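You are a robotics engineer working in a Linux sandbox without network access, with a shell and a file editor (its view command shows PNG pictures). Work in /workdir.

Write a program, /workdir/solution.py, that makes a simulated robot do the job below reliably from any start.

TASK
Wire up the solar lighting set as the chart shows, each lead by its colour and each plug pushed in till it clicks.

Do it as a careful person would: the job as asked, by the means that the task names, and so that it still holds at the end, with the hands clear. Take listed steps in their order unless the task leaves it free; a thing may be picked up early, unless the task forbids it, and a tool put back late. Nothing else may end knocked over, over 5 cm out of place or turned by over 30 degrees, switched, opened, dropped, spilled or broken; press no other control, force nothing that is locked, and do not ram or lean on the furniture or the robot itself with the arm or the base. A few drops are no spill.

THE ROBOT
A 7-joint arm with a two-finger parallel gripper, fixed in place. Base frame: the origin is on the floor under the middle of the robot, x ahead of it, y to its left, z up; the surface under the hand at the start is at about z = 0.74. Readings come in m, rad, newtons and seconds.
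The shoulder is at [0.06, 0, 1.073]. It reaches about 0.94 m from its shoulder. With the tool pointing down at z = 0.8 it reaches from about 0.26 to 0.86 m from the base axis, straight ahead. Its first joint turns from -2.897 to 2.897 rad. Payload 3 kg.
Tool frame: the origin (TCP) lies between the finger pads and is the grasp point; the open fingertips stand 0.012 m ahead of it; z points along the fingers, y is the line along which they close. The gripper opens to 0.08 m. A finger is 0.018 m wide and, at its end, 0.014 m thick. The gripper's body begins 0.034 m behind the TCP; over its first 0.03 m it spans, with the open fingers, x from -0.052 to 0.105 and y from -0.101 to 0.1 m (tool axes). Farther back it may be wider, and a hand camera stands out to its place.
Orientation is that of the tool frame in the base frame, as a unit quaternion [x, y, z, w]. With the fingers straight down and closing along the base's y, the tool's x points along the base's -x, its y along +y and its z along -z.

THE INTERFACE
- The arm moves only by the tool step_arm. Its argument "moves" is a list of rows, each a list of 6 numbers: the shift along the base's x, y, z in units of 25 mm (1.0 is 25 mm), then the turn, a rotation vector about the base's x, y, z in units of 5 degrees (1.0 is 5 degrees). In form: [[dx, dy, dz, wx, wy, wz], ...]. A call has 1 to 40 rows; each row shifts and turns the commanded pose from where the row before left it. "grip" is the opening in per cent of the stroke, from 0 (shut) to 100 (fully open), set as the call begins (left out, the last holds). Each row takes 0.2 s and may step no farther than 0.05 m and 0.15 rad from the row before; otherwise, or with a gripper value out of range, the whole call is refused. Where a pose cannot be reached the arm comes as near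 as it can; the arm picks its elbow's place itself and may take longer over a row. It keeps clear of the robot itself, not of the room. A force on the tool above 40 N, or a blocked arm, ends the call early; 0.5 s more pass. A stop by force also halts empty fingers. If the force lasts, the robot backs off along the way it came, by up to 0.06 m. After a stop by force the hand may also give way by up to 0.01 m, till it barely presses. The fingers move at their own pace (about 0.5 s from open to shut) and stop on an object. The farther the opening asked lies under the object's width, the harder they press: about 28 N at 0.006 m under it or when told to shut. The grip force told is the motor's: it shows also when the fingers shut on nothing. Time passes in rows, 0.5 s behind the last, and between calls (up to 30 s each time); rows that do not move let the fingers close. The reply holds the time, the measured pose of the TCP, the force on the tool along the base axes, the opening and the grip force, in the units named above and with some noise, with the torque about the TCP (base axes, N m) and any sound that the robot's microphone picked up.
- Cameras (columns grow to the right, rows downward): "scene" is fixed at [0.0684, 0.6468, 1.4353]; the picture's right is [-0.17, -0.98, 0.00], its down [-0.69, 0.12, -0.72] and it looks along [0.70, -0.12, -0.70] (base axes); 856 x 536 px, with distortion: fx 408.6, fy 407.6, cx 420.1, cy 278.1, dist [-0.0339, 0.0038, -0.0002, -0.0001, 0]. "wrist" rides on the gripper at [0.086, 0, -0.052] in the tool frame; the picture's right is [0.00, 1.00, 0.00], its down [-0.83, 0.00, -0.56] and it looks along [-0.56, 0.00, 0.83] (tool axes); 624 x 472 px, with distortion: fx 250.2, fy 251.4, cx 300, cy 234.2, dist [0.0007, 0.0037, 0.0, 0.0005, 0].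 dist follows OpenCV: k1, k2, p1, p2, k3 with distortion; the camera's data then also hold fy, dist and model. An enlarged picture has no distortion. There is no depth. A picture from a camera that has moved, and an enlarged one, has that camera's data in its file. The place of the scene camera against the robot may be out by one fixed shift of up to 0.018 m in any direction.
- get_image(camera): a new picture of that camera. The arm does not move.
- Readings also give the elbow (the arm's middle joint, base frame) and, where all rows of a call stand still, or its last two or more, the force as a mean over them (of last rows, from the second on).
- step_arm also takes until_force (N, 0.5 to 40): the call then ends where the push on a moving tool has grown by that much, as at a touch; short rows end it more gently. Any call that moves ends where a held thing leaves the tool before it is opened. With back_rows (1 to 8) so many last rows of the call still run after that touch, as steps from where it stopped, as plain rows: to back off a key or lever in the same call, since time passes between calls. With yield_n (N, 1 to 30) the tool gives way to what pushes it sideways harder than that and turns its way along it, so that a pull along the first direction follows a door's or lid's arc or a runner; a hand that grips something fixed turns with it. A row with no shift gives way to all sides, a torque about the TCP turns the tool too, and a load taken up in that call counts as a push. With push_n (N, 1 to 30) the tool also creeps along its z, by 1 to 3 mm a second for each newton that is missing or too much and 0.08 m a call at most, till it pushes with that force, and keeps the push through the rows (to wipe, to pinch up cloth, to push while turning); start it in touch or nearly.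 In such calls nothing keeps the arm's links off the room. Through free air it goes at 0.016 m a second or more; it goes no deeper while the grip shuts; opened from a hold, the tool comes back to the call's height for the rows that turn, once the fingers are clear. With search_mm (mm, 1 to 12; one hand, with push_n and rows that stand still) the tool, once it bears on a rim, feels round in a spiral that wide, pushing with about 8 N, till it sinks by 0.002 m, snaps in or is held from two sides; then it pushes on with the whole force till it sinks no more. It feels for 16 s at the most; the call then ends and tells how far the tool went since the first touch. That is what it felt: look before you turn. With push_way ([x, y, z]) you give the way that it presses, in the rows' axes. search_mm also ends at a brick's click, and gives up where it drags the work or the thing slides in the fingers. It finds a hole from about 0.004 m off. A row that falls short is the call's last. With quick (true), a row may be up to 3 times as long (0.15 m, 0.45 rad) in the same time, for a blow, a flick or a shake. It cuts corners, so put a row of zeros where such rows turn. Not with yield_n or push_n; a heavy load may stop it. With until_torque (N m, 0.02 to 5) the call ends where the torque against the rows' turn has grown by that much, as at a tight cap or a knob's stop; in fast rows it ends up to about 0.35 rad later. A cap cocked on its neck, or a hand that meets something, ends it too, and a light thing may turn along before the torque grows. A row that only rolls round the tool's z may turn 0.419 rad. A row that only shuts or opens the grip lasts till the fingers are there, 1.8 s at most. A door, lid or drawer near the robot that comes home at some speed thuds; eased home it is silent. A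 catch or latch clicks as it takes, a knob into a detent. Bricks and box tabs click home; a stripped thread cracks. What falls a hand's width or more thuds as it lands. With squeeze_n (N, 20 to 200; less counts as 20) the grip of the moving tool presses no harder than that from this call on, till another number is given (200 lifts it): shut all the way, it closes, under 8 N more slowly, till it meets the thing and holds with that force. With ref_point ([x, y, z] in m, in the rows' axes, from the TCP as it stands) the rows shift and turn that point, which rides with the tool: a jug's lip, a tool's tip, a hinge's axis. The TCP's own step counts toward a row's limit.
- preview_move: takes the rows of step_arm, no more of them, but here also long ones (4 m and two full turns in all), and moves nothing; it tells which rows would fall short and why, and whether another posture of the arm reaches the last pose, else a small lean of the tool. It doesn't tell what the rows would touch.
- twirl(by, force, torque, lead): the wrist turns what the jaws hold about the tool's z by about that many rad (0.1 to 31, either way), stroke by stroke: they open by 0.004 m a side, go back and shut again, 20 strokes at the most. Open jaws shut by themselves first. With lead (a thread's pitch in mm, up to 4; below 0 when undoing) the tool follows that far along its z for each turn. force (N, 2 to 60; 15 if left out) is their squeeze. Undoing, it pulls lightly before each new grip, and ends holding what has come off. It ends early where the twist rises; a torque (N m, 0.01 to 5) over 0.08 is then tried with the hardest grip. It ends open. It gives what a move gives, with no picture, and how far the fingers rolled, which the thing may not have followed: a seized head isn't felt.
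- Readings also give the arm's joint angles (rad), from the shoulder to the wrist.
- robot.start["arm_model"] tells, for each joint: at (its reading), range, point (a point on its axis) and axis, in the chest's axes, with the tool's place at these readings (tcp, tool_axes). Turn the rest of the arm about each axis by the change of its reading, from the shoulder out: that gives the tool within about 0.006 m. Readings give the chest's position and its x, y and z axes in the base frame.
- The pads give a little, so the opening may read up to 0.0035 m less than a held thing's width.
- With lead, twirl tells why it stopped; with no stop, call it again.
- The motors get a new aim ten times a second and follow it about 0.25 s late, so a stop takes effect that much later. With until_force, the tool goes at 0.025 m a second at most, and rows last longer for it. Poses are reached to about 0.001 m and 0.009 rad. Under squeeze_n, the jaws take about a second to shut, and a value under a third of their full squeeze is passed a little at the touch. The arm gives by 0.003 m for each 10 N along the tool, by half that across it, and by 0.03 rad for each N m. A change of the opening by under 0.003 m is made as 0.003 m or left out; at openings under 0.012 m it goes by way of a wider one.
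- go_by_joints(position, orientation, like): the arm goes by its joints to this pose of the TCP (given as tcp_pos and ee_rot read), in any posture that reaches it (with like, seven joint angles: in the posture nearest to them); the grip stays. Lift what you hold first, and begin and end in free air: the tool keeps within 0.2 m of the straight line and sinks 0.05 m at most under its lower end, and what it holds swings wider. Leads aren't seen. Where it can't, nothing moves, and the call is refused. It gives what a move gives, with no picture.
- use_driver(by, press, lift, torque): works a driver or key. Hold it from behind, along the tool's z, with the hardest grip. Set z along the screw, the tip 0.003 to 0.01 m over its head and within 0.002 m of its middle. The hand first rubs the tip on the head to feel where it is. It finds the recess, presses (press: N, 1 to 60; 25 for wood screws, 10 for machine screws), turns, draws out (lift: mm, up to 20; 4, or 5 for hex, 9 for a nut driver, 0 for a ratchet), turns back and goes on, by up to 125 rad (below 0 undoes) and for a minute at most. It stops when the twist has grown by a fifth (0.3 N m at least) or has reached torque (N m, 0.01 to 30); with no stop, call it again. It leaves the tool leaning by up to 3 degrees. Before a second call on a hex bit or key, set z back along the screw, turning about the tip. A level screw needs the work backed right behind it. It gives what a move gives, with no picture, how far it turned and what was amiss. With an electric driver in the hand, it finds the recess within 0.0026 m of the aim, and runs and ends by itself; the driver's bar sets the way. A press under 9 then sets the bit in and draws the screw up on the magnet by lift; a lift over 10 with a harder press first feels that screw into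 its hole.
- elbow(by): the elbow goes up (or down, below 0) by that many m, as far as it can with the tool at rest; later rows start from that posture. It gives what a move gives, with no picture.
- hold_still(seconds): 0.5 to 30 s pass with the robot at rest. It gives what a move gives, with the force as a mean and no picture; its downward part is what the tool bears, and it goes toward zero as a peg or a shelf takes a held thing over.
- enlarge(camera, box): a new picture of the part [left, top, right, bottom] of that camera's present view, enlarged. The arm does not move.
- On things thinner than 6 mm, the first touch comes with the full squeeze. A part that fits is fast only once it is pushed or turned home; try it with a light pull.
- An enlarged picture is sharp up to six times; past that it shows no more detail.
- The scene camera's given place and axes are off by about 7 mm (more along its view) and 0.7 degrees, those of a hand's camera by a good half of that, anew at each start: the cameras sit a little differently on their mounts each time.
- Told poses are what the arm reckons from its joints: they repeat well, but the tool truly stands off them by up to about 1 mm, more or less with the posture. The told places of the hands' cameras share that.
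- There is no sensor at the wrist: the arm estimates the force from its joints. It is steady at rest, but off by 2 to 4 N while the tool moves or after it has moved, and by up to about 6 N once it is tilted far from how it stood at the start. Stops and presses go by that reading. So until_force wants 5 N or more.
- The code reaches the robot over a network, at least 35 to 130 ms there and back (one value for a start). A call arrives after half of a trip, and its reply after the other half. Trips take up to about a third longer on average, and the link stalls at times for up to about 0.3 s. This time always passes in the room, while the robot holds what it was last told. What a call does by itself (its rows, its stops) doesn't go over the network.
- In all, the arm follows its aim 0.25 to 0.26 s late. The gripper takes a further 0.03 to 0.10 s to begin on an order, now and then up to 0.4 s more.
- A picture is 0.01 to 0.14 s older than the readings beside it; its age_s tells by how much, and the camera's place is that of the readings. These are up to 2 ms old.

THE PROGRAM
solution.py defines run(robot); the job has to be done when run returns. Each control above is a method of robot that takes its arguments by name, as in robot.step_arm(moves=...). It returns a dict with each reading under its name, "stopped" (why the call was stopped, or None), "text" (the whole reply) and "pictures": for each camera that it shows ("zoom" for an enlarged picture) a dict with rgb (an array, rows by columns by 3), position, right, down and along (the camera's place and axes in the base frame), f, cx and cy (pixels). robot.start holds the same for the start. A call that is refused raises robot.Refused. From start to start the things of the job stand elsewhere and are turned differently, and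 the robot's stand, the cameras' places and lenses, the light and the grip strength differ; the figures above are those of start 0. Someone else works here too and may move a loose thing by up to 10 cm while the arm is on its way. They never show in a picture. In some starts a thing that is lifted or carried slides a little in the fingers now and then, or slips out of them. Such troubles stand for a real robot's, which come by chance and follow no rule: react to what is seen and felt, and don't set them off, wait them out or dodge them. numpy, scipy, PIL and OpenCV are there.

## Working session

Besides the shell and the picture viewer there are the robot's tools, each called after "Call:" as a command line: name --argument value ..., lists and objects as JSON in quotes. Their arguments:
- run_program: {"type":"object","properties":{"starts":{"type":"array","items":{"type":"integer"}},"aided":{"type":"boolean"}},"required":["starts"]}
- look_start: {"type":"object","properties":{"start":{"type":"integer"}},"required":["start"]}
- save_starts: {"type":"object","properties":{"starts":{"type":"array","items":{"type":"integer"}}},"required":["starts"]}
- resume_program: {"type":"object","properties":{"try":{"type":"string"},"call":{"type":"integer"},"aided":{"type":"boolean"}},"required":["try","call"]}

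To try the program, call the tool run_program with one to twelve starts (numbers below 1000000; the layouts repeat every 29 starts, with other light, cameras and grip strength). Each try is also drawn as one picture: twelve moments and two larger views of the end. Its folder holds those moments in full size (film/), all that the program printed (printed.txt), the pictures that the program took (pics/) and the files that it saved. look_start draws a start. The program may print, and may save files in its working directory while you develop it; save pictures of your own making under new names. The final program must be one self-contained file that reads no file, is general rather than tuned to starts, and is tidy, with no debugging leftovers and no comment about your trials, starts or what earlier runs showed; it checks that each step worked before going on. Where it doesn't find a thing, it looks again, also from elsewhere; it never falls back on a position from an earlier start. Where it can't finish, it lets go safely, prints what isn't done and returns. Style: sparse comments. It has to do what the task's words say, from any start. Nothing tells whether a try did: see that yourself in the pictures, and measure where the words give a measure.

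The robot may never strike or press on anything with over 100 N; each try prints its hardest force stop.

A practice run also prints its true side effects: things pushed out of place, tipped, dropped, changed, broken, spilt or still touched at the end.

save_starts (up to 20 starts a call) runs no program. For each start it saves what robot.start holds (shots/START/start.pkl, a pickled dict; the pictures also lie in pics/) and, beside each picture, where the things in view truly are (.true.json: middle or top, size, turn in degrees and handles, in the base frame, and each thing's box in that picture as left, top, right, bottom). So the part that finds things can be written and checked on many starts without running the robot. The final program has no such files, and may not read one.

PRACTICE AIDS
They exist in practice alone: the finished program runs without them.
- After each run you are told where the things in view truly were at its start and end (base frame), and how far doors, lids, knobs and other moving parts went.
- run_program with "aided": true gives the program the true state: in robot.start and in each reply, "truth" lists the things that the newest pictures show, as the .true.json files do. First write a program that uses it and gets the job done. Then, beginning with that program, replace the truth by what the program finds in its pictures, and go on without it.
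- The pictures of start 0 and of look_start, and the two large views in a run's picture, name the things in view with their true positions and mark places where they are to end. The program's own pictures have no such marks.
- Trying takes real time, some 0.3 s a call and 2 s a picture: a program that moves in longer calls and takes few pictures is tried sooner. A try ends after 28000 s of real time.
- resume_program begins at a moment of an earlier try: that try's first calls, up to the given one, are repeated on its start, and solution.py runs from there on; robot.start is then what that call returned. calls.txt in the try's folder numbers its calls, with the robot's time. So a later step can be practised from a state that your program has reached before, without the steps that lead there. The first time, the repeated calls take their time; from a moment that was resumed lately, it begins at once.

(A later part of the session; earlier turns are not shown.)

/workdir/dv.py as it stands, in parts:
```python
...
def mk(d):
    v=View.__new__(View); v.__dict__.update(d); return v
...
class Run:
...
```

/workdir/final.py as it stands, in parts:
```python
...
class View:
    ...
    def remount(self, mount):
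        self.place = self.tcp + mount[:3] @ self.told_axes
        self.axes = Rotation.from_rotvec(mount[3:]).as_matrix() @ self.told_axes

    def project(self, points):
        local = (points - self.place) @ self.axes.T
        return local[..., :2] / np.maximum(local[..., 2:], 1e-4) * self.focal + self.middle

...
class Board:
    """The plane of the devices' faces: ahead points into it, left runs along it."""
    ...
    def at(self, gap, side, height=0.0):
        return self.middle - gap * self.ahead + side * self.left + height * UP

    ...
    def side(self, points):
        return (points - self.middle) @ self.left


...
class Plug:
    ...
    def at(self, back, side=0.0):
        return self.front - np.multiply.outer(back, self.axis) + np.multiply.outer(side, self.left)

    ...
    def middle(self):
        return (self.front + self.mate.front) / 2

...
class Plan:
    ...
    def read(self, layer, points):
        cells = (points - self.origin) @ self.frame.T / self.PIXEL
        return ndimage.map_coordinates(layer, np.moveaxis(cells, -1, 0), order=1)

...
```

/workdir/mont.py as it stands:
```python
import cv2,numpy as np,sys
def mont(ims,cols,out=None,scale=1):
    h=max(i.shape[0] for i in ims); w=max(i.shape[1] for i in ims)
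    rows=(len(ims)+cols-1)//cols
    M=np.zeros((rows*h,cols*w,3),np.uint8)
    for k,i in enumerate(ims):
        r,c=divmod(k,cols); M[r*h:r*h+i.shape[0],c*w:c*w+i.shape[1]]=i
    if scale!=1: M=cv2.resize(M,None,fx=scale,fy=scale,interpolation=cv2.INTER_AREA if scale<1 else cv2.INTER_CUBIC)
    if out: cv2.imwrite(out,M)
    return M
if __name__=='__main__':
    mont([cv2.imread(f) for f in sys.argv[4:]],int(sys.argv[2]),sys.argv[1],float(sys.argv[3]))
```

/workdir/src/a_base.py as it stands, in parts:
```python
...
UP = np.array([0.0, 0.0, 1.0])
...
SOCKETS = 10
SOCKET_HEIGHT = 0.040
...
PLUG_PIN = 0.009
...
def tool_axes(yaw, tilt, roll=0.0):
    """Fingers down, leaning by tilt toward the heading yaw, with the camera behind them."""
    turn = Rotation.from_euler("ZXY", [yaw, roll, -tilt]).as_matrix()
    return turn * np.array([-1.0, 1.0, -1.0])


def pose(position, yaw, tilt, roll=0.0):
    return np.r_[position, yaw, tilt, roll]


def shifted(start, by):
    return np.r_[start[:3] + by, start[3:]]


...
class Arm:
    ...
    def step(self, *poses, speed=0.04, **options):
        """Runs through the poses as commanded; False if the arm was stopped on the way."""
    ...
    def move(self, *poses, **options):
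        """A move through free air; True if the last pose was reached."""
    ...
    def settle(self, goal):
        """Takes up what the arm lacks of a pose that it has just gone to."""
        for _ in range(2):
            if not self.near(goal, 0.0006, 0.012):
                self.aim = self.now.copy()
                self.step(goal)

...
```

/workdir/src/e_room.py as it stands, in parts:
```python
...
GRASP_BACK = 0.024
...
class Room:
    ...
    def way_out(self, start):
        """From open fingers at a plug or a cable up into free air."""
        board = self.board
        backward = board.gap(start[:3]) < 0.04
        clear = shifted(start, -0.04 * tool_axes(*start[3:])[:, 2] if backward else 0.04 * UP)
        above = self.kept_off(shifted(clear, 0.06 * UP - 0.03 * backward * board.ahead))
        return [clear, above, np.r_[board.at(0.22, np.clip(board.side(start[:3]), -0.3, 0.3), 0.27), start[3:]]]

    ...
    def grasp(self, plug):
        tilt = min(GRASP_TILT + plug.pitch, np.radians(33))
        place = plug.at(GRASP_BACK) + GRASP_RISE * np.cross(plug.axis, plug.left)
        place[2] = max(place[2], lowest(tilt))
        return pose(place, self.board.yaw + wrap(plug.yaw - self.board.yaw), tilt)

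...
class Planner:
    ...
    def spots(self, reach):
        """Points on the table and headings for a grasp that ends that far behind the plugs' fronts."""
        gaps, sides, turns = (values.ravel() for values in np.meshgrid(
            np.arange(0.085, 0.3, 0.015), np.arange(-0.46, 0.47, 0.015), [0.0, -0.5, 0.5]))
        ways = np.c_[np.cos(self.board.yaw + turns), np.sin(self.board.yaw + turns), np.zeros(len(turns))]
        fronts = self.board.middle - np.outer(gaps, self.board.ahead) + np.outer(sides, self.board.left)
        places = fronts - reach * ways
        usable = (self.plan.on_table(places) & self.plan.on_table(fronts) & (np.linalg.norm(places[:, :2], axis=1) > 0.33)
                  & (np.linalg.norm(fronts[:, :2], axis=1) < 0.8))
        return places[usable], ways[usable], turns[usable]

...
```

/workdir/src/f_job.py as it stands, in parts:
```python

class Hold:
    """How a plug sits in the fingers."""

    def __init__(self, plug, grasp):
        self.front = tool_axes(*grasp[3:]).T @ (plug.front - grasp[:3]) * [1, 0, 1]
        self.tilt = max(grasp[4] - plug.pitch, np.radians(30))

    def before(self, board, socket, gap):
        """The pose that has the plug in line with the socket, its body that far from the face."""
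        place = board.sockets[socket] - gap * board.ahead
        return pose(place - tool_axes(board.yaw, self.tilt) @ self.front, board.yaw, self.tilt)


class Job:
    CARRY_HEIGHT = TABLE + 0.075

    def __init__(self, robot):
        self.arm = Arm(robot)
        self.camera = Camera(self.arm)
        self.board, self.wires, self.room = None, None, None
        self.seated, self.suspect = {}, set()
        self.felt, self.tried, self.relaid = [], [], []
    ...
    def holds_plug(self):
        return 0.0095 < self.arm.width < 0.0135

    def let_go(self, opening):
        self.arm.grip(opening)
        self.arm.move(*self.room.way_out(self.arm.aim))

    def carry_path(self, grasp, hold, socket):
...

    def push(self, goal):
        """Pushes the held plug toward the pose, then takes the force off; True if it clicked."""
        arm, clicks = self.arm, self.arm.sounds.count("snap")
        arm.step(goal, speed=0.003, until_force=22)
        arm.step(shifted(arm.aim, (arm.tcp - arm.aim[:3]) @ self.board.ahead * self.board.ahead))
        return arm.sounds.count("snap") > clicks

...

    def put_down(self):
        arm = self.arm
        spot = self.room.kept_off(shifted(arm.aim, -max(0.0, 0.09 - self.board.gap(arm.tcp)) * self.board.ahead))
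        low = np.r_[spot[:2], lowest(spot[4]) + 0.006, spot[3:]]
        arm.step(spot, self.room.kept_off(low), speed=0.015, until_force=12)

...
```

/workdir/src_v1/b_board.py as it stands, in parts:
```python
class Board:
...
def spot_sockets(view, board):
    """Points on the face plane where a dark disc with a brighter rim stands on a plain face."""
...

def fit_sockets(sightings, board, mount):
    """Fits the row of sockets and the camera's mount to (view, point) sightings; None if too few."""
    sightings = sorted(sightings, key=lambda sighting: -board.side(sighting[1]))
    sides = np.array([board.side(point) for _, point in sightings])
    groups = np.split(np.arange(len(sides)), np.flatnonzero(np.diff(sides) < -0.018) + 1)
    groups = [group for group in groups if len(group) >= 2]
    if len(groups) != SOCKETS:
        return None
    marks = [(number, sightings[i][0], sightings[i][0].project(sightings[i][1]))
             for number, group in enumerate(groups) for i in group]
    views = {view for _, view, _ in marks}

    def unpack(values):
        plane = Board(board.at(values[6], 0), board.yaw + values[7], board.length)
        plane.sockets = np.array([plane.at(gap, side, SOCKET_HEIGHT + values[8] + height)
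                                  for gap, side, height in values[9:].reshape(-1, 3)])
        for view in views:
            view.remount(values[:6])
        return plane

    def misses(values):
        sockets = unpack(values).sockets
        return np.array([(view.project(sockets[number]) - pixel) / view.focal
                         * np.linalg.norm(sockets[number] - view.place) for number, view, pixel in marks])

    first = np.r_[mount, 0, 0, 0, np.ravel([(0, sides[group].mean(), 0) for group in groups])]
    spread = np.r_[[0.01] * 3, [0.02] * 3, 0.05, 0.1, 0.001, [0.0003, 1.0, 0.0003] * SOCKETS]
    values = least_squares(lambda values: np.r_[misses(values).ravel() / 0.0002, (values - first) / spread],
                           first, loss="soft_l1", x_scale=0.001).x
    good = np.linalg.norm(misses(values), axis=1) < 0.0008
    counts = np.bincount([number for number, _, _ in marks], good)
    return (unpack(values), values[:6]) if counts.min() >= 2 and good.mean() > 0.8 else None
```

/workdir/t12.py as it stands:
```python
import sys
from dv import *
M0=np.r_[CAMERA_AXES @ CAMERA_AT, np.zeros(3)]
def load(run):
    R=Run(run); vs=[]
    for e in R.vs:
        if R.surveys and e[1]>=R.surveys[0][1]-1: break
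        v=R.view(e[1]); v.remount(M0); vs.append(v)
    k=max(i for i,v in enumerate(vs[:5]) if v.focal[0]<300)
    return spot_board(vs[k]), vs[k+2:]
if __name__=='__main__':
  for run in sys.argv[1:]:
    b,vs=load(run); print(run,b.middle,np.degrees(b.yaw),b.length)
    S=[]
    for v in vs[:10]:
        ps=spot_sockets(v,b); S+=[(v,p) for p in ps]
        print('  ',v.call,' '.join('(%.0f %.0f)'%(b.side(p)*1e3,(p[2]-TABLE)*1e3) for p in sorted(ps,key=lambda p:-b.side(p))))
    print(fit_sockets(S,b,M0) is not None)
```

```bash
cd /workdir && cat > t14.py <<'E'
import sys
from t12 import *
for run in sys.argv[1:]:
    R=Run(run); print(run); C={e[1]:e for e in R.calls}
    for e in R.vs[:14]:
        j=json.load(open(R.files[e[1]][:-4]+'.json')); v=mk(e[2])
        print(e[1],(v.told_axes@(np.array(j['position'])-v.tcp)*1e3).round(1),j.get('age_s'),v.focal.round(1),v.middle.round(1),e[1] in C and (np.array(C[e[1]][3]['tcp_pos'])-v.tcp)*1e3)
print(j)
E
python3 t14.py 018_start30
```

```text
018_start30
2 [ -0.8 -44.1 -90. ] 0.027 [250.2 251.4] [300.  234.2] False
7 [ -0.8 -43.7 -90. ] 0.036 [250.2 251.4] [300.  234.2] False
9 [ -1.1 -44.4 -91.5] 0.044 [489.7 489.7] [315.1 279.7] False
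11 [ -0.3 -44.7 -91.4] 0.028 [632.2 632.2] [379.  219.7] False
13 [ -0.2 -44.1 -90. ] 0.033 [796.7 796.7] [258.  232.9] False
15 [ -0.3 -44.5 -90.7] 0.034 [821.5 821.5] [318.7 232.9] False
17 [ -1.5 -43.9 -91.1] 0.029 [656.2 656.2] [291.1 245. ] False
19 [ -1.9 -44.  -91.8] 0.046 [629.7 629.7] [382.5 218.5] False
21 [ -0.1 -43.8 -90.1] 0.048 [796.7 796.7] [258.  229.8] False
23 [ -0.4 -44.6 -90.8] 0.032 [817.3 817.3] [317.  236.1] False
25 [ -1.8 -44.  -91.1] 0.03 [658.1 658.1] [294.9 243.8] False
28 [ -1.4 -44.2 -91.3] 0.035 [639.8 639.8] [370.8 220.8] False
30 [ -0.1 -43.9 -89.9] 0.033 [792.7 792.7] [250.2 234.5] False
32 [ -1.2 -44.4 -91.4] 0.025 [639.8 639.8] [378.6 222. ] False
{'position': [0.5594, -0.5556, 0.8544], 'right': [-0.2816, 0.8966, 0.3418], 'down': [0.4665, -0.1833, 0.8653], 'along': [0.8385, 0.4032, -0.3666], 'f': 639.8, 'cx': 378.6, 'cy': 222.0, 'age_s': 0.025}
```

```bash
cd /workdir && cat > t13.py <<'E'
import sys,inspect
from t12 import *
import dv
src=open('src/b_board.py').read()
src=src.replace("    return (unpack(values), values[:6]) if","    r=np.linalg.norm(misses(values),axis=1)*1e3; print('   rms %.2f max %.2f'%(np.sqrt((r**2).mean()),r.max()),'v',np.round(values[:9]*1e3,1),unpack(values).sockets[[0,9]].round(4).ravel())\n    return (unpack(values), values[:6]) if")
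exec(src,dv.__dict__)
for run in sys.argv[1:]:
    b,vs=load(run); print(run); R=Run(run); vs=vs[:10]
    dv.fit_sockets([(v,p) for v in vs for p in spot_sockets(v,b)],b,M0)
    for v in vs:
        v.tcp=np.array(json.load(open(R.files[v.call][:-4]+'.json'))['position']); v.remount(np.zeros(6))
    dv.fit_sockets([(v,p) for v in vs for p in spot_sockets(v,b)],b,np.zeros(6))
E
python3 t13.py 018_start{30,33,32,46,51,49,50,40,53}
```

```text
018_start30
   rms 0.63 max 1.67 v [ -0.3 -45.6 -90.8  22.7  -1.6  -1.2  -2.    0.3  -0.2] [ 0.7388  0.1453  0.78    0.7399 -0.4644  0.7798]
   rms 0.65 max 1.83 v [ -2.7  -3.3   0.7  23.4 -11.4  -1.   -1.9   0.6  -2.5] [ 0.7379  0.1449  0.7781  0.7399 -0.4653  0.7774]
018_start33
   rms 0.48 max 1.05 v [ -0.6 -46.8 -89.4  11.5  -5.4  -1.8   4.6  -0.2  -0. ] [0.3856 0.7321 0.7802 0.817  0.3016 0.7798]
   rms 0.60 max 1.53 v [-1.1 -4.   3.1 11.5 -6.6  0.3  4.6  1.5 -1.7] [0.3861 0.7301 0.779  0.8178 0.3016 0.778 ]
018_start32
   rms 0.26 max 0.60 v [  3.  -47.4 -98.3   5.1  -3.1   4.2   4.7   3.   -1.3] [ 0.7394  0.1955  0.7785  0.7402 -0.415   0.7792]
   rms 0.37 max 1.09 v [ 3.4 -5.1 -5.4  6.8 -3.5  2.3  4.1  0.8 -2.9] [ 0.7407  0.1952  0.777   0.7402 -0.4154  0.7773]
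018_start46
   rms 0.22 max 0.53 v [  1.5 -47.7 -98.9   4.5  -3.5  -1.1   5.   -2.3  -0.3] [ 0.7402  0.0949  0.7799  0.7397 -0.5153  0.7797]
   rms 0.28 max 0.70 v [ 0.7 -6.4 -7.2  7.6 -7.3 -1.9  4.7 -2.2 -1.8] [ 0.7405  0.0953  0.7783  0.7401 -0.5147  0.7783]
018_start51
   rms 0.27 max 0.91 v [  0.7 -43.7 -91.3  -3.7   0.1  -0.9   5.4  -0.9  -0.6] [ 0.7387  0.1947  0.7794  0.7382 -0.4153  0.7797]
   rms 0.13 max 0.29 v [ 1.7 -1.1  0.6 -2.3  3.  -1.   4.   0.6 -1.9] [ 0.7397  0.1948  0.7782  0.7402 -0.4155  0.7777]
018_start49
   rms 0.32 max 0.70 v [  -1.   -43.9 -100.3    8.8    6.4   -9.3   -0.8   -5.7   -0.4] [ 0.7402  0.2463  0.7797  0.7405 -0.3637  0.7794]
   rms 0.39 max 0.88 v [ -2.9  -3.1 -10.5  12.6   0.6  -7.7  -1.9  -4.5  -3. ] [ 0.7405  0.2461  0.7776  0.742  -0.3641  0.7764]
018_start50
   rms 0.25 max 0.78 v [ -0.7 -45.2 -93.3   1.2   5.4  -3.2   3.2  -0.8  -0.3] [ 0.6894  0.1446  0.7796  0.6894 -0.4654  0.7797]
   rms 0.10 max 0.21 v [-0.1 -3.1 -1.2  4.1  7.5 -2.4  2.6 -1.6 -1.2] [ 0.6901  0.1457  0.7788  0.69   -0.4644  0.7788]
018_start40
   rms 0.11 max 0.24 v [  2.1 -41.4 -91.8  -3.4  -1.7   1.3   3.5   2.4   0.1] [0.3848 0.7314 0.7803 0.8164 0.3004 0.7799]
   rms 0.20 max 0.37 v [ 2.4  1.6 -0.1 -5.6  0.5  1.8  3.   1.8 -1.4] [0.3858 0.7312 0.7786 0.817  0.3    0.7786]
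018_start53
   rms 0.39 max 1.07 v [  2.2 -41.1 -84.6  12.3   3.9   3.4  -3.7   5.8   0. ] [ 0.6896  0.2448  0.7799  0.6898 -0.3657  0.7812]
   rms 0.30 max 0.64 v [ 1.1  2.8  7.3  5.8  2.   4.1 -4.8  6.5 -1.5] [ 0.6907  0.2444  0.7784  0.6911 -0.3662  0.7793]
```

```bash
cd /workdir && cat > t15.py <<'E'
import sys
from t12 import *
for run in sys.argv[1:]:
    R=Run(run); A=[];y=[]
    for e in R.vs:
        j=json.load(open(R.files[e[1]][:-4]+'.json')); v=mk(e[2])
        A.append(np.c_[v.told_axes.T,np.eye(3)]); y.append(np.array(j['position'])-v.tcp)
    x=np.linalg.lstsq(np.vstack(A),np.ravel(y),rcond=None)[0]; r=(np.vstack(A)@x-np.ravel(y)).reshape(-1,3)*1e3
    print(run,(x*1e3).round(1),'res rms',r.std(0).round(2),'max',np.abs(r).max().round(2))
    b,vs=load(run); vs=vs[:22]
    S=sorted([(v,p) for v in vs for p in spot_sockets(v,b)],key=lambda s:-b.side(s[1]))
    sides=np.array([b.side(p) for _,p in S]); num=np.r_[0,np.cumsum(np.diff(sides)<-.018)]
    px=[v.project(p) for v,p in S]; F={v:v.focal.copy() for v in vs}
    def res(x,mode):
        pl=Board(b.at(x[6],0),b.yaw+x[7],1); out=[]
        for (v,p),n,q in zip(S,num,px):
            v.remount(x[:6]); v.focal=F[v]*(1+x[19]*('f' in mode)); s=pl.at(0,x[9+n],.04+x[8]); d=np.linalg.norm(s-v.place)
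            m=(v.project(s)-q)/v.focal*d
            if 'v' in mode: m=m+x[20+2*vs.index(v):][:2]
            out.append(m)
        return np.array(out)
    x0=np.r_[M0,0,0,0,[sides[num==n].mean() for n in range(10)],0,np.zeros(2*len(vs))]; sp=np.r_[[.01]*3,[.02]*3,.05,.1,.001,[1]*10,.02,[.001]*2*len(vs)]
    for mode in ('','f','v','fv'):
        x=least_squares(lambda x:np.r_[res(x,mode).ravel()/.0002,(x-x0)/sp],x0,x_scale=.001).x
        print('   %2s rms %.2f'%(mode,np.sqrt((res(x,mode)**2).sum(1).mean())*1e3),(x[:9]*1e3).round(1),'f %.4f'%x[19], (x[20:40]*1e3).round(1) if mode=='v' else '')
E
python3 t15.py 018_start{30,33,32,53}
```

```text
018_start30 [  0.  -42.3 -91.7  -0.3  -0.9  -2.2] res rms [0.2  0.31 0.17] max 1.15
      rms 0.63 [ -0.2 -45.  -91.4  19.7  -1.1   0.3  -1.6   0.6  -0. ] f 0.0000 
    f rms 0.62 [ -0.3 -44.9 -88.   19.4  -1.6   0.3  -1.5   0.6  -0. ] f -0.0154 
    v rms 0.04 [ -1.2 -41.4 -91.3   4.9  -3.3   1.2  -1.5   0.1   0. ] f -0.0000 [-0.4  0.9 -0.2 -0.6 -0.1 -0.   0.3 -0.  -0.9  0.4  0.2 -0.9  0.2  0.   0.2  0.1 -0.3  1.1  0.3 -0.6]
   fv rms 0.04 [ -1.2 -41.4 -90.9   4.8  -3.3   1.2  -1.5   0.1   0.1] f -0.0020 
018_start33 [  0.2 -42.5 -91.9   0.7  -0.8  -2.1] res rms [0.37 0.39 0.18] max 1.45
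      rms 0.60 [  0.7 -46.3 -90.1   8.9  -0.3  -2.9   5.   -0.7   0.3] f 0.0000 
    f rms 0.59 [  0.8 -46.3 -93.6   9.2   0.1  -2.9   5.   -0.7   0.3] f 0.0161 
    v rms 0.07 [ -0.2 -43.2 -90.4  -2.3  -1.1  -1.1   4.8  -0.5   0.6] f -0.0000 [ 0.1  0.3 -0.3 -1.2 -0.5  0.  -0.3  0.5 -0.4  0.3  0.6 -0.3 -0.5  0.  -0.5  0.4  0.2 -0.8  0.6 -0. ]
   fv rms 0.07 [ -0.2 -43.4 -91.5  -2.3  -1.1  -1.    4.9  -0.4   0.4] f 0.0051 
018_start32 [ -0.1 -42.1 -92.   -0.1  -0.6  -1.9] res rms [0.26 0.33 0.24] max 0.83
      rms 0.34 [  3.2 -47.  -98.3   4.1  -1.9   3.9   4.7   4.2  -1.2] f 0.0000 
    f rms 0.34 [  3.2 -47.  -97.1   4.2  -2.    3.9   4.7   4.2  -1.2] f -0.0051 
    v rms 0.05 [  2.5 -45.5 -98.1  -0.2  -5.2   2.8   4.5   3.1  -0.7] f -0.0000 [-0.   0.1  0.9 -0.6  0.3 -0.2 -0.6 -0.1 -0.5  0.3 -0.2 -0.1 -0.2 -0.2 -0.1  0.1  0.1  0.6  0.1  0.2]
   fv rms 0.04 [  2.5 -45.3 -96.8  -0.1  -5.2   2.8   4.4   3.   -0.5] f -0.0064 
018_start53 [  0.1 -42.3 -91.6   0.7   0.1  -1.7] res rms [0.25 0.4  0.23] max 1.5
      rms 0.53 [  1.7 -40.1 -84.6   7.8   3.3   4.2  -3.7   7.8   0.1] f 0.0000 
    f rms 0.53 [  1.6 -40.1 -83.9   7.8   3.    4.2  -3.6   7.8   0.1] f -0.0034 
    v rms 0.05 [ -0.1 -39.5 -84.3   4.6  -4.1   3.1  -3.7   6.8  -0.1] f -0.0000 [-0.1  0.1  0.6 -0.3 -0.1 -0.4 -0.5 -0.5 -0.2  0.6  0.3 -0.3  0.1 -0.1 -0.1 -0.1  0.4  1.  -0.3  0.1]
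   fv rms 0.05 [ -0.1 -39.5 -84.2   4.6  -4.1   3.1  -3.7   6.8  -0.1] f -0.0005 
```

```bash
cd /workdir && cat > t15.py <<'E'
import sys
from t12 import *
TR={30:None}
for run in sys.argv[1:]:
    R=Run(run)
    e=R.vs[0]; J=lambda c:np.array(json.load(open(R.files[c][:-4]+'.json'))['position'])
    cs=np.array([J(e[1])-mk(e[2]).tcp-M0[:3]@mk(e[2]).told_axes for e in R.vs])*1e3
    print(run,'const',np.median(cs,0).round(1),'first',cs[:12].round(1).tolist() if run.endswith('30') else '')
    for use in (0,1):
        b,vs=load(run); vs=vs[:10]
        if use:
            for v in vs: v.tcp=J(v.call)-np.median(cs,0)/1e3-M0[:3]@v.told_axes; v.remount(M0)
        S=sorted([(v,p) for v in vs for p in spot_sockets(v,b)],key=lambda s:-b.side(s[1]))
        sides=np.array([b.side(p) for _,p in S]); num=np.r_[0,np.cumsum(np.diff(sides)<-.018)]
        px=[v.project(p) for v,p in S]
        def res(x):
            pl=Board(b.at(x[6],0),b.yaw+x[7],1); out=[]
            for (v,p),n,q in zip(S,num,px):
                v.remount(x[:6]); s=pl.at(0,x[9+n],.04+x[8]); d=np.linalg.norm(s-v.place)
                out.append((v.project(s)-q)/v.focal*d+x[19+2*vs.index(v):][:2])
            return np.array(out)
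        x0=np.r_[M0,0,0,0,[sides[num==n].mean() for n in range(10)],np.zeros(2*len(vs))]; sp=np.r_[[.004]*3,[.007]*3,.05,.1,.0007,[1]*10,[.0005]*2*len(vs)]
        x=least_squares(lambda x:np.r_[res(x).ravel()/.0001,(x-x0)/sp],x0,x_scale=.001).x
        pl=Board(b.at(x[6],0),b.yaw+x[7],1)
        print('   %d rms %.2f views %.2f'%(use,np.sqrt((res(x)**2).sum(1).mean())*1e3,x[19:].std()*1e3),((x-x0)[:9]*1e3).round(1),pl.at(0,x[9],0)[:2].round(4),pl.at(0,x[18],0)[:2].round(4))
E
python3 t15.py 018_start{30,33,32,46,51,49,50,40,53}
```

```text
018_start30 const [-0.9 -0.8 -2.5] first [[-0.9, -0.8, -2.5], [-1.2, -0.8, -2.1], [-0.6, -1.1, -2.6], [-1.3, 0.3, -2.7], [-1.0, -0.9, -2.4], [-1.1, -1.5, -2.2], [-0.7, -0.5, -2.5], [-0.9, -1.5, -2.5], [-0.9, -0.7, -2.2], [-1.2, -1.7, -2.1], [-0.9, -0.7, -2.6], [-0.7, -0.8, -2.6]]
   0 rms 0.05 views 0.51 [-1.3  0.4  0.2  4.7 -3.9  1.  -1.6 -0.3  0.1] [0.7387 0.1451] [ 0.7393 -0.4648]
   1 rms 0.04 views 0.53 [-1.6  1.4  0.1  4.7 -4.4  1.2 -2.4  0.   0.6] [0.7394 0.1452] [ 0.7402 -0.4654]
018_start33 const [-0.1 -1.2 -2.3] first 
   0 rms 0.08 views 0.47 [-1.2 -1.3  1.5 -2.4 -3.8 -0.9  4.6 -0.3  0.5] [0.3869 0.7317] [0.818  0.3003]
   1 rms 0.08 views 0.55 [-1.8 -0.5  2.6 -1.9 -5.4  0.   3.9  1.3  1. ] [0.3879 0.731 ] [0.8188 0.3012]
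018_start32 const [-0.7 -0.6 -1.6] first 
   0 rms 0.05 views 0.34 [ 2.4 -3.8 -6.5 -0.2 -5.4  2.8  4.5  3.1 -0.9] [0.7397 0.195 ] [ 0.7404 -0.4152]
   1 rms 0.04 views 0.35 [ 2.8 -2.9 -5.5 -0.5 -4.2  1.9  3.3  1.6 -0.9] [0.7413 0.1948] [ 0.7411 -0.4155]
018_start46 const [-0.   0.2 -1.6] first 
   0 rms 0.09 views 0.28 [ 2.2 -5.2 -7.1  1.2 -1.3 -1.6  5.2 -2.9 -0.2] [0.7404 0.0949] [ 0.7394 -0.5148]
   1 rms 0.04 views 0.31 [ 1.3 -4.4 -7.   1.8 -4.5 -1.6  4.2 -2.3  0.2] [0.7412 0.0948] [ 0.7405 -0.5153]
018_start51 const [ 0.  -0.3 -1.6] first 
   0 rms 0.03 views 0.29 [ 0.9 -1.9  0.1 -3.9  0.2  0.1  5.5  0.2 -0.5] [0.7383 0.1951] [ 0.7386 -0.4145]
   1 rms 0.02 views 0.14 [ 1.5 -0.8  0.6 -3.4  2.6  0.1  4.1  0.4 -0.3] [0.7397 0.1951] [ 0.7401 -0.4151]
018_start49 const [ 1.4  0.2 -3.7] first 
   0 rms 0.05 views 0.33 [-2.7  0.1 -8.9 -0.3  2.9 -5.9 -0.7 -5.6 -0.5] [0.7401 0.245 ] [ 0.7403 -0.3646]
   1 rms 0.05 views 0.42 [ -3.4   0.1 -10.6  -0.    1.9  -5.7  -0.5  -5.2   0.7] [0.7397 0.2446] [ 0.7402 -0.3653]
018_start50 const [-0.2  0.5 -1.3] first 
   0 rms 0.03 views 0.25 [-0.5 -4.2 -1.5  3.9  5.8 -1.9  3.2 -0.4 -0.4] [0.6891 0.145 ] [ 0.6897 -0.4647]
   1 rms 0.02 views 0.09 [-0.7 -3.1 -1.1  3.6  6.3 -2.5  2.4 -1.6 -0.1] [0.6903 0.1448] [ 0.6901 -0.4652]
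018_start40 const [ 0.2 -0.8 -1.9] first 
   0 rms 0.02 views 0.13 [ 2.   0.8 -0.4 -5.3 -1.2  2.2  3.5  1.9  0.1] [0.3849 0.7314] [0.8164 0.3001]
   1 rms 0.03 views 0.18 [ 2.1  1.7 -0.  -5.4 -0.6  2.2  2.4  1.8  0.5] [0.3858 0.7321] [0.8172 0.3008]
018_start53 const [ 0.2  0.2 -1.8] first 
   0 rms 0.05 views 0.39 [ 0.   2.2  7.1  4.6 -3.8  3.1 -3.6  6.8 -0.1] [0.6892 0.2441] [ 0.6901 -0.3661]
   1 rms 0.06 views 0.36 [-0.5  2.7  7.5  4.5 -5.1  3.  -4.4  6.7 -0.1] [0.69  0.244] [ 0.6908 -0.3663]
```

```bash
cd /workdir && python3 - <<'E'
from dv import *
for run,c in (('018_start51',148),('018_start50',136)):
    R=Run(run)
    for e in R.calls:
        if c-1<=e[1]<=c+2: t=e[3]['text']; print(run,e[1],e[2],e[3]['tcp_pos'],e[3]['joint angles'],[l[:200] for l in t.split('\n') if 'reach' in l])
E
python3 sv.py 018_start46 120 330
```

```text
018_start51 147 step_arm [0.3175, -0.1733, 0.7548] [1.616, -0.424, -2.545, 2.759, -1.485, 0.23, 1.585] []
018_start51 148 step_arm [0.3174, -0.173, 0.7957] [1.401, -0.22, -2.265, 2.892, -1.018, 0.194, 1.206] ["out of reach, approached as far as the arm can: row 3 (row 3: the arm would meet the robot's body; short by 0.03 m and 0.0 rad)"]
018_start51 150 step_arm [0.5111, -0.0988, 1.1213] [0.913, -0.326, -0.998, 2.082, -0.286, 1.464, 0.024] []
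018_start50 135 step_arm [0.2903, 0.1585, 0.7562] [2.295, 0.923, -1.129, 2.848, 1.784, 0.829, 1.084] []
018_start50 136 step_arm [0.2896, 0.1585, 0.8466] [2.775, 0.538, -1.813, 3.007, 1.121, 0.583, 1.447] ["out of reach, approached as far as the arm can: row 4 (row 4: the arm would meet the robot's body; short by 0.01 m and 0.0 rad)"]
018_start50 138 go_by_joints [0.4632, -0.1458, 1.122] [1.477, 0.735, -2.059, 2.175, 0.487, 1.548, -0.824] []
11
```

View /workdir/tmp/b.png

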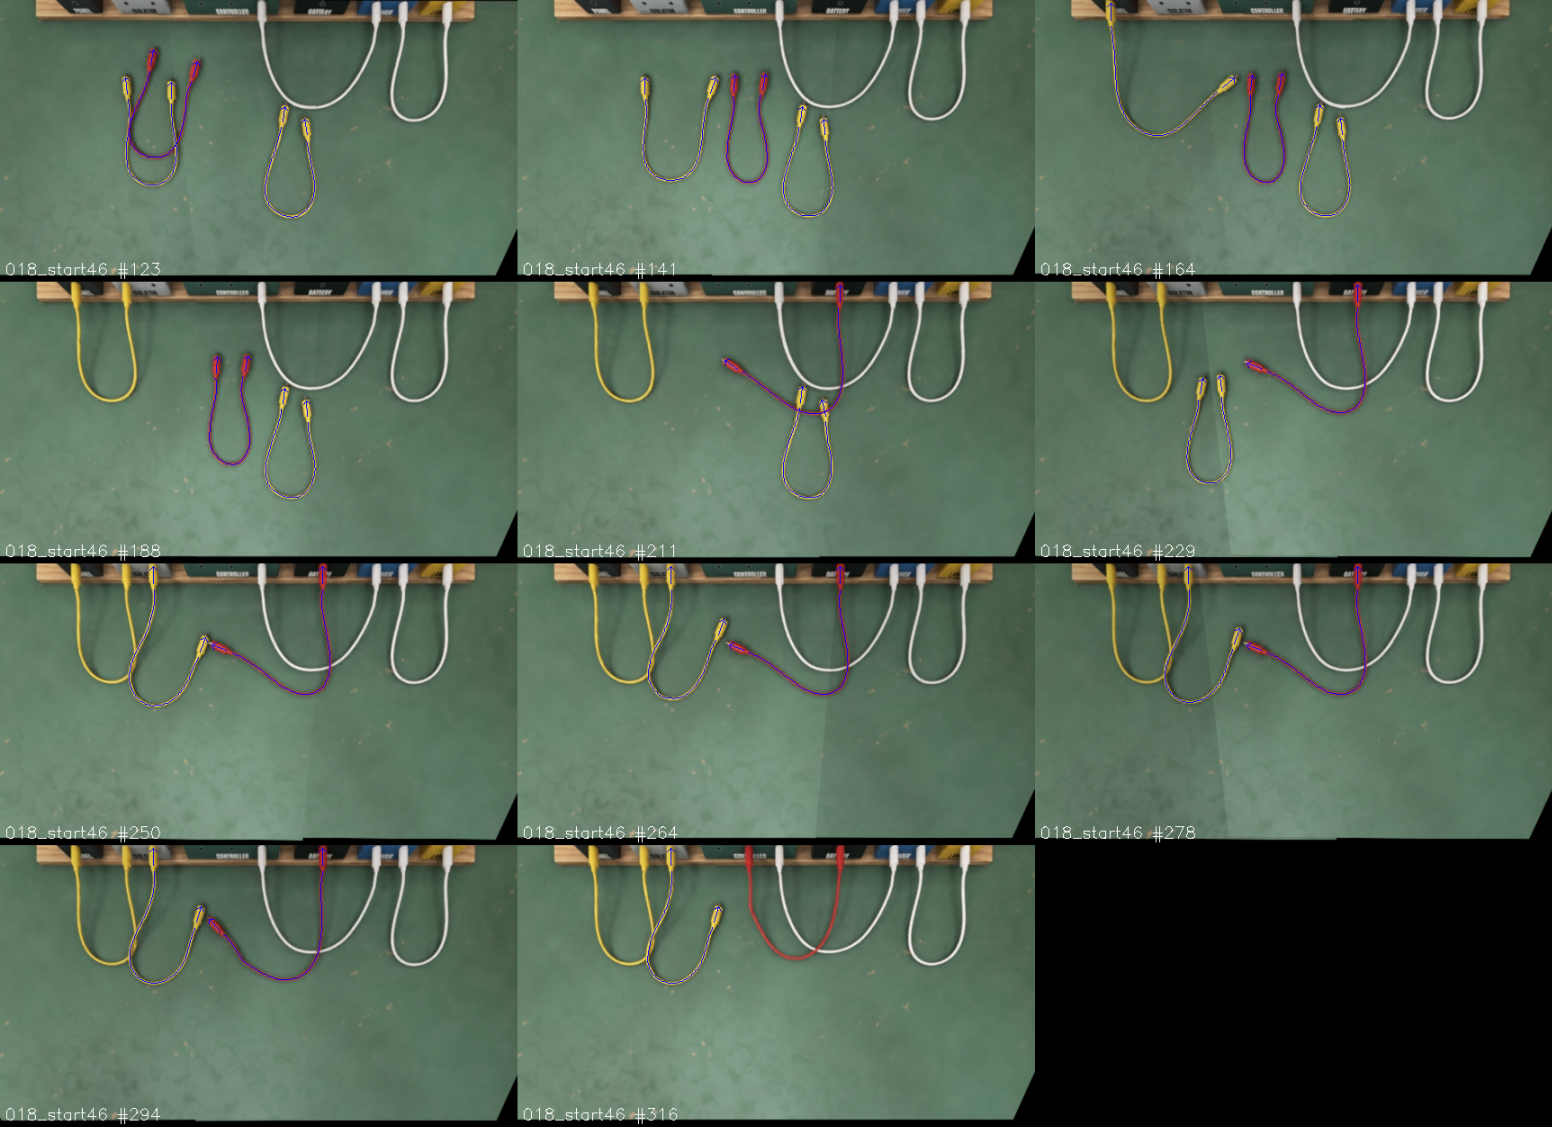

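```bash
cd /workdir && cat > ed.py <<'E'
def sub(f,a,b,n=1):
    s=open(f).read(); assert s.count(a)>=1,(f,a); open(f,'w').write(s.replace(a,b) if n==0 else s.replace(a,b,n))
def between(f,a,b,new):
    s=open(f).read(); i=s.index(a); j=s.index(b,i) if b else len(s); open(f,'w').write(s[:i]+new+s[j:])
A='src/a_base.py'; B='src/b_board.py'; C='src/c_chart.py'; D='src/d_leads.py'; E='src/e_room.py'; F='src/f_job.py'
E
python3 - <<'E'
from ed import *
between(B,'def fit_sockets',None,'''def fit_sockets(sightings, board, mount):
    """Fits the row of sockets, the camera's mount and each view's own slight shift to (view, point) sightings.

    Gives the board with its sockets and the mount, or None if a socket has too few sightings.
    """
    sightings = sorted(sightings, key=lambda sighting: -board.side(sighting[1]))
    sides = np.array([board.side(point) for _, point in sightings])
    groups = np.split(np.arange(len(sides)), np.flatnonzero(np.diff(sides) < -0.018) + 1)
    groups = [group for group in groups if len(group) >= 2]
    if len(groups) != SOCKETS:
        return None
    views = list(dict.fromkeys(view for view, _ in sightings))
    marks = [(number, sightings[i][0], sightings[i][0].project(sightings[i][1]))
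             for number, group in enumerate(groups) for i in group]

    def plane(values):
        found = Board(board.at(values[6], 0), board.yaw + values[7], board.length)
        found.sockets = np.array([found.at(0, side, SOCKET_HEIGHT) for side in values[9:9 + SOCKETS]])
        return found

    def misses(values):
        sockets, shifts = plane(values).sockets + values[8] * UP, values[9 + SOCKETS:].reshape(-1, 2)
        for view in views:
            view.remount(values[:6])
        return np.array([(view.project(sockets[number]) - pixel) / view.focal * np.linalg.norm(sockets[number] - view.place)
                         + shifts[views.index(view)] for number, view, pixel in marks])

    first = np.r_[mount, 0, 0, 0, [sides[group].mean() for group in groups], np.zeros(2 * len(views))]
    spread = np.r_[[0.005] * 3, [0.008] * 3, 0.05, 0.1, 0.0006, [1.0] * SOCKETS, [0.0005] * 2 * len(views)]
    values = least_squares(lambda values: np.r_[misses(values).ravel() / 0.00015, (values - first) / spread],
                           first, loss="soft_l1", x_scale=0.001).x
    shifts = np.linalg.norm(values[9 + SOCKETS:].reshape(-1, 2), axis=1)
    good = (np.linalg.norm(misses(values), axis=1) < 0.0006) & (shifts[[views.index(mark[1]) for mark in marks]] < 0.003)
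    counts = np.bincount([mark[0] for mark in marks], good)
    return (plane(values), values[:6]) if counts.min() >= 2 and good.mean() > 0.7 else None
''')
sub(E,'axis=1) > 0.33)','axis=1) > 0.36)')
between(F,'class Hold','class Job','''class Hold:
    """How a plug sits in the fingers."""

    def __init__(self, plug, grasp):
        axes = tool_axes(*grasp[3:])
        self.front, self.axis = (axes.T @ vector * [1, 0, 1] for vector in (plug.front - grasp[:3], plug.axis))
        self.tilt = max(grasp[4] - plug.pitch, np.radians(30))

    def before(self, board, socket, gap):
        """The pose that has the plug's body that far from the face.

        A plug held askew has its tip in line with the socket at first and, once that is in, the part in the fingers.
        """
        back = np.interp(gap, [0.004, 0.007], [GRASP_BACK, -PLUG_PIN])
        place = board.sockets[socket] - (gap + back) * board.ahead
        return pose(place - tool_axes(board.yaw, self.tilt) @ (self.front - back * self.axis), board.yaw, self.tilt)


''')
between(F,'    def push(','    def put_down','''    def push(self, *poses):
        """Pushes the held plug through the poses, then takes the force off; True if it clicked."""
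        arm, clicks = self.arm, self.arm.sounds.count("snap")
        arm.step(*poses, speed=0.0016, until_force=22)
        arm.step(shifted(arm.aim, (arm.tcp - arm.aim[:3]) @ self.board.ahead * self.board.ahead))
        return arm.sounds.count("snap") > clicks

    def insert(self, hold, socket):
        """Tries the socket's middle first, then feels round it; a pin that jams in the mouth is set straighter."""
        arm, board = self.arm, self.board
        for side, rise in ((0, 0), (0, -0.003), (0, 0.003), (0.003, 0), (-0.003, 0), (0, -0.006), (0, 0.006)):
            before, mouth, inside, beyond = (shifted(hold.before(board, socket, gap), side * board.left + rise * UP)
                                             for gap in (0.014, 0.007, 0.004, -0.0075))
            if not (self.holds_plug() and arm.move(before, speed=0.005)):
                break
            arm.settle(before)
            if self.push(mouth, inside, beyond):
                return True
            if board.gap(arm.tcp) < board.gap(inside[:3]) + 0.002:
                for lift in (0.002, -0.002):
                    mend = (lift - rise / 2) * UP - side / 2 * board.left
                    arm.step(shifted(inside, mend), speed=0.0016, until_force=15)
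                    if self.push(shifted(beyond, mend)):
                        return True
            arm.step(mouth, before, speed=0.005)
        return False

''')
sub(F,'''        self.arm.move(*self.room.way_out(self.arm.aim))
''','''        path = self.room.way_out(self.arm.aim)
        if not self.arm.move(*path):
            self.arm.move(path[-1])
''')
E
cat > t13.py <<'E'
import sys,time
from t12 import *
for run in sys.argv[1:]:
    b,vs=load(run); vs=vs[:10]; t=time.time()
    o=fit_sockets([(v,p) for v in vs for p in spot_sockets(v,b)],b,M0)
    print(run,o and (o[0].sockets[[0,5,9],:2].round(4).ravel(),((o[1]-M0)*1e3).round(1)),'%.1f'%(time.time()-t))
E
python3 t13.py 018_start{30,33,32,46,51,49,50,40,53} 016_start{0,4,27} 013_start{1,17,18} 010_start{16,26}; ./build.sh
```

```text
018_start30 (array([ 0.7388,  0.145 ,  0.7391, -0.1598,  0.7395, -0.4648]), array([-1.4,  0.4,  0.4,  4.8, -3.9,  1. ])) 6.3
018_start33 (array([0.3869, 0.7318, 0.6021, 0.5163, 0.8176, 0.3003]), array([-0.9, -1.7,  1.6, -1.9, -3.1, -1.2])) 4.5
018_start32 (array([ 0.7395,  0.1949,  0.7399, -0.1101,  0.7404, -0.4153]), array([ 2.4, -3.8, -6.7, -0.1, -5.4,  2.9])) 5.0
018_start46 (array([ 0.7404,  0.0947,  0.74  , -0.2106,  0.7396, -0.5152]), array([ 1.6, -5.1, -7.2,  1.3, -2.7, -1.5])) 6.0
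018_start51 (array([ 0.7385,  0.1951,  0.7386, -0.1098,  0.7388, -0.4145]), array([ 1. , -1.8,  0.2, -3.8,  0.5,  0. ])) 5.8
018_start49 (array([ 0.74  ,  0.2452,  0.7401, -0.0596,  0.7402, -0.3646]), array([-2.4,  0. , -9. , -0.1,  3.4, -5.9])) 5.5
018_start50 (array([ 0.6893,  0.1451,  0.6895, -0.1599,  0.6898, -0.4647]), array([-0.3, -4.1, -1.5,  3.7,  6.2, -2. ])) 5.6
018_start40 (array([0.3849, 0.7314, 0.6004, 0.5159, 0.8164, 0.3001]), array([ 2. ,  0.7, -0.4, -5.1, -1.3,  2.2])) 5.4
018_start53 (array([ 0.6892,  0.2441,  0.6896, -0.0608,  0.69  , -0.3661]), array([ 0.1,  2.3,  7.1,  4.5, -3.7,  3.1])) 5.8
016_start0 (array([ 0.7386,  0.2453,  0.7392, -0.0591,  0.7398, -0.364 ]), array([-4.9,  1.3,  5.3, -1.6, -1.2,  4. ])) 6.3
016_start4 (array([0.3861, 0.7316, 0.6015, 0.5153, 0.8167, 0.2993]), array([-4.3, -0.3,  0.6,  5. , -3.2,  1.5])) 6.5
016_start27 (array([ 0.74  ,  0.0954,  0.74  , -0.2094,  0.74  , -0.5147]), array([-3.9, -3. , -2.4, -3.7, -2.3, -3.2])) 6.3
013_start1 (array([ 0.74  ,  0.1444,  0.7403, -0.1602,  0.7406, -0.4651]), array([-2.3, -1.6,  5.9, -0.8,  1.2, -2.2])) 7.2
013_start17 (array([ 0.739 ,  0.0956,  0.7392, -0.2094,  0.7395, -0.5145]), array([ 0.3, -1.2, -1.5,  3.2, -1.4, -5.6])) 7.4
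013_start18 (array([ 0.7386,  0.096 ,  0.7383, -0.2097,  0.7379, -0.5153]), array([-4.1, -2.1,  2. ,  1.1,  2.8,  1.6])) 6.2
1419 solution.pyTraceback (most recent call last):
  File "/workdir/t13.py", line 4, in <module>
    b,vs=load(run); vs=vs[:10]; t=time.time()
         ~~~~^^^^^
  File "/workdir/t12.py", line 5, in load
    R=Run(run); vs=[]
  File "/workdir/dv.py", line 15, in __init__
    s.log=pickle.load(open(s.dir+'/log.pkl','rb'))
                      ~~~~^^^^^^^^^^^^^^^^^^^^^^^
FileNotFoundError: [Errno 2] No such file or directory: 'runs/010_start16/log.pkl'
```

Call:
run_program --starts '[30,31,33,34,35,36,37,38,39,41,42,43]' --aided true

```text
start 30: the program ran to its end; ended at 573 s after 327 calls; force stops 0; side effects: none; picture: runs/022_start30/film.png
truly, at the start (base frame, m): yellow lead middle [0.495, -0.288, 0.745]; yellow plug middle [0.599, -0.257, 0.746], turned 116.0 degrees; yellow plug middle [0.574, -0.324, 0.748], turned 54.0 degrees; yellow lead middle [0.521, 0.18, 0.743]; yellow plug middle [0.632, 0.16, 0.746], turned -121.0 degrees; yellow plug middle [0.591, 0.091, 0.746], turned -121.0 degrees; red lead middle [0.561, -0.114, 0.744]; red plug middle [0.662, -0.081, 0.746], turned -91.0 degrees; red plug middle [0.669, -0.13, 0.746], turned -81.0 degrees; white lead middle [0.49, -0.489, 0.743]; white plug middle [0.559, -0.4, 0.746], turned -59.0 degrees; white plug middle [0.6, -0.468, 0.746], turned -59.0 degrees; white lead middle [0.539, -0.166, 0.743]; white plug middle [0.643, -0.113, 0.746], turned -80.0 degrees; white plug middle [0.644, -0.192, 0.746], turned -83.0 degrees
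truly, at the end (base frame, m): yellow lead middle [0.626, -0.022, 0.768]; yellow plug middle [0.726, -0.06, 0.78], turned 90.0 degrees; yellow plug middle [0.726, 0.018, 0.78], turned 90.0 degrees; yellow lead middle [0.623, 0.107, 0.76]; yellow plug middle [0.726, 0.145, 0.78], turned -90.0 degrees; yellow plug middle [0.726, 0.062, 0.78], turned -90.0 degrees; red lead middle [0.627, -0.175, 0.76]; red plug middle [0.726, -0.11, 0.78], turned -90.0 degrees; red plug middle [0.726, -0.26, 0.78], turned -90.0 degrees; white lead middle [0.623, -0.432, 0.76]; white plug middle [0.726, -0.392, 0.78], turned -90.0 degrees; white plug middle [0.726, -0.465, 0.78], turned -90.0 degrees; white lead middle [0.629, -0.254, 0.758]; white plug middle [0.724, -0.16, 0.779], turned -90.0 degrees; white plug middle [0.726, -0.348, 0.78], turned -90.0 degrees
                                                                                                                                                                                                                                                                                                                                                                                                                                                                                                                                                                                                                                                                                                                                                                                                                                                                                                                                                                                                                                                                                                                                                                                                                                                                                                                                                                                                                                                                                                                                                                                                  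                                                                                                                                                                                                                                                                                                                                                                                                                                                                                                                                                                                                                                                                                                                                                                                                                                                                                                                                    
END seated [0, 1, 2, 3, 4, 5, 6, 7, 8, 9] calls 327 real 874

start 31: the program ran to its end; ended at 881 s after 486 calls; force stops 0; side effects: none; picture: runs/022_start31/film.png
truly, at the start (base frame, m): yellow lead middle [0.515, 0.335, 0.743]; yellow plug middle [0.6, 0.408, 0.746], turned -69.0 degrees; yellow plug middle [0.628, 0.333, 0.746], turned -70.0 degrees; yellow lead middle [0.224, 0.627, 0.743]; yellow plug middle [0.301, 0.709, 0.746], turned -64.0 degrees; yellow plug middle [0.336, 0.638, 0.746], turned -64.0 degrees; red lead middle [0.39, 0.412, 0.744]; red plug middle [0.372, 0.528, 0.746], turned -9.0 degrees; red plug middle [0.45, 0.501, 0.746], turned -10.0 degrees; white lead middle [0.685, 0.167, 0.743]; white plug middle [0.744, 0.263, 0.746], turned -52.0 degrees; white plug middle [0.793, 0.2, 0.746], turned -52.0 degrees;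 white lead middle [0.471, 0.384, 0.746]; white plug middle [0.503, 0.493, 0.746], turned -35.0 degrees; white plug middle [0.565, 0.443, 0.747], turned -37.0 degrees
truly, at the end (base frame, m): yellow lead middle [0.425, 0.533, 0.762]; yellow plug middle [0.465, 0.632, 0.78], turned -45.0 degrees; yellow plug middle [0.52, 0.577, 0.78], turned -45.0 degrees; yellow lead middle [0.334, 0.618, 0.76]; yellow plug middle [0.375, 0.722, 0.78], turned -45.0 degrees; yellow plug middle [0.434, 0.663, 0.78], turned -45.0 degrees; red lead middle [0.546, 0.446, 0.764]; red plug middle [0.662, 0.435, 0.78], turned -45.0 degrees; red plug middle [0.556, 0.541, 0.78], turned -45.0 degrees; white lead middle [0.707, 0.245, 0.76]; white plug middle [0.755, 0.342, 0.78], turned -45.0 degrees; white plug middle [0.807, 0.29, 0.78], turned -44.0 degrees; white lead middle [0.434, 0.218, 0.759]; white plug middle [0.503, 0.241, 0.747], turned 129.0 degrees; white plug middle [0.53, 0.209, 0.747], turned -69.0 degrees
                                                                                                                                                                                                                                                                                                                                                                                                                                                                                                                                                                                                                                                                                                                                                                                                                                                                                                                                                                                                                                                                                                                                                                                                                                                                                                                                                                                                                                 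                                                                                                                                                                                                                                                                                                                                                                                                                                                                                                                                                                                                                                                                                                                                                                                                                                                                                                                                                                                                                                                                                                          
END seated [0, 1, 2, 3, 4, 6, 8, 9] calls 486 real 1222

start 33: the program ran to its end; ended at 633 s after 354 calls; force stops 0; side effects: none; picture: runs/022_start33/film.png
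truly, at the start (base frame, m): yellow lead middle [0.573, 0.315, 0.743]; yellow plug middle [0.62, 0.417, 0.746], turned -46.0 degrees; yellow plug middle [0.676, 0.36, 0.746], turned -46.0 degrees; yellow lead middle [0.233, 0.647, 0.743]; yellow plug middle [0.286, 0.746, 0.746], turned -49.0 degrees; yellow plug middle [0.338, 0.686, 0.746], turned -49.0 degrees; red lead middle [0.299, 0.566, 0.743]; red plug middle [0.381, 0.643, 0.746], turned -67.0 degrees; red plug middle [0.411, 0.57, 0.746], turned -67.0 degrees; white lead middle [0.699, 0.137, 0.743]; white plug middle [0.708, 0.249, 0.746], turned -25.0 degrees; white plug middle [0.78, 0.215, 0.746], turned -25.0 degrees; white lead middle [0.449, 0.354, 0.743]; white plug middle [0.474, 0.464, 0.746], turned -33.0 degrees; white plug middle [0.541, 0.42, 0.746], turned -33.0 degrees
truly, at the end (base frame, m): yellow lead middle [0.423, 0.528, 0.759]; yellow plug middle [0.465, 0.632, 0.78], turned -45.0 degrees; yellow plug middle [0.52, 0.577, 0.779], turned -45.0 degrees; yellow lead middle [0.333, 0.619, 0.76]; yellow plug middle [0.375, 0.722, 0.78], turned -45.0 degrees; yellow plug middle [0.434, 0.663, 0.78], turned -45.0 degrees; red lead middle [0.543, 0.413, 0.76]; red plug middle [0.556, 0.541, 0.78], turned -45.0 degrees; red plug middle [0.662, 0.435, 0.78], turned -45.0 degrees; white lead middle [0.71, 0.241, 0.76]; white plug middle [0.755, 0.342, 0.78], turned -45.0 degrees; white plug middle [0.807, 0.29, 0.78], turned -45.0 degrees; white lead middle [0.591, 0.371, 0.758]; white plug middle [0.591, 0.506, 0.78], turned -45.0 degrees; white plug middle [0.724, 0.373, 0.78], turned -45.0 degrees
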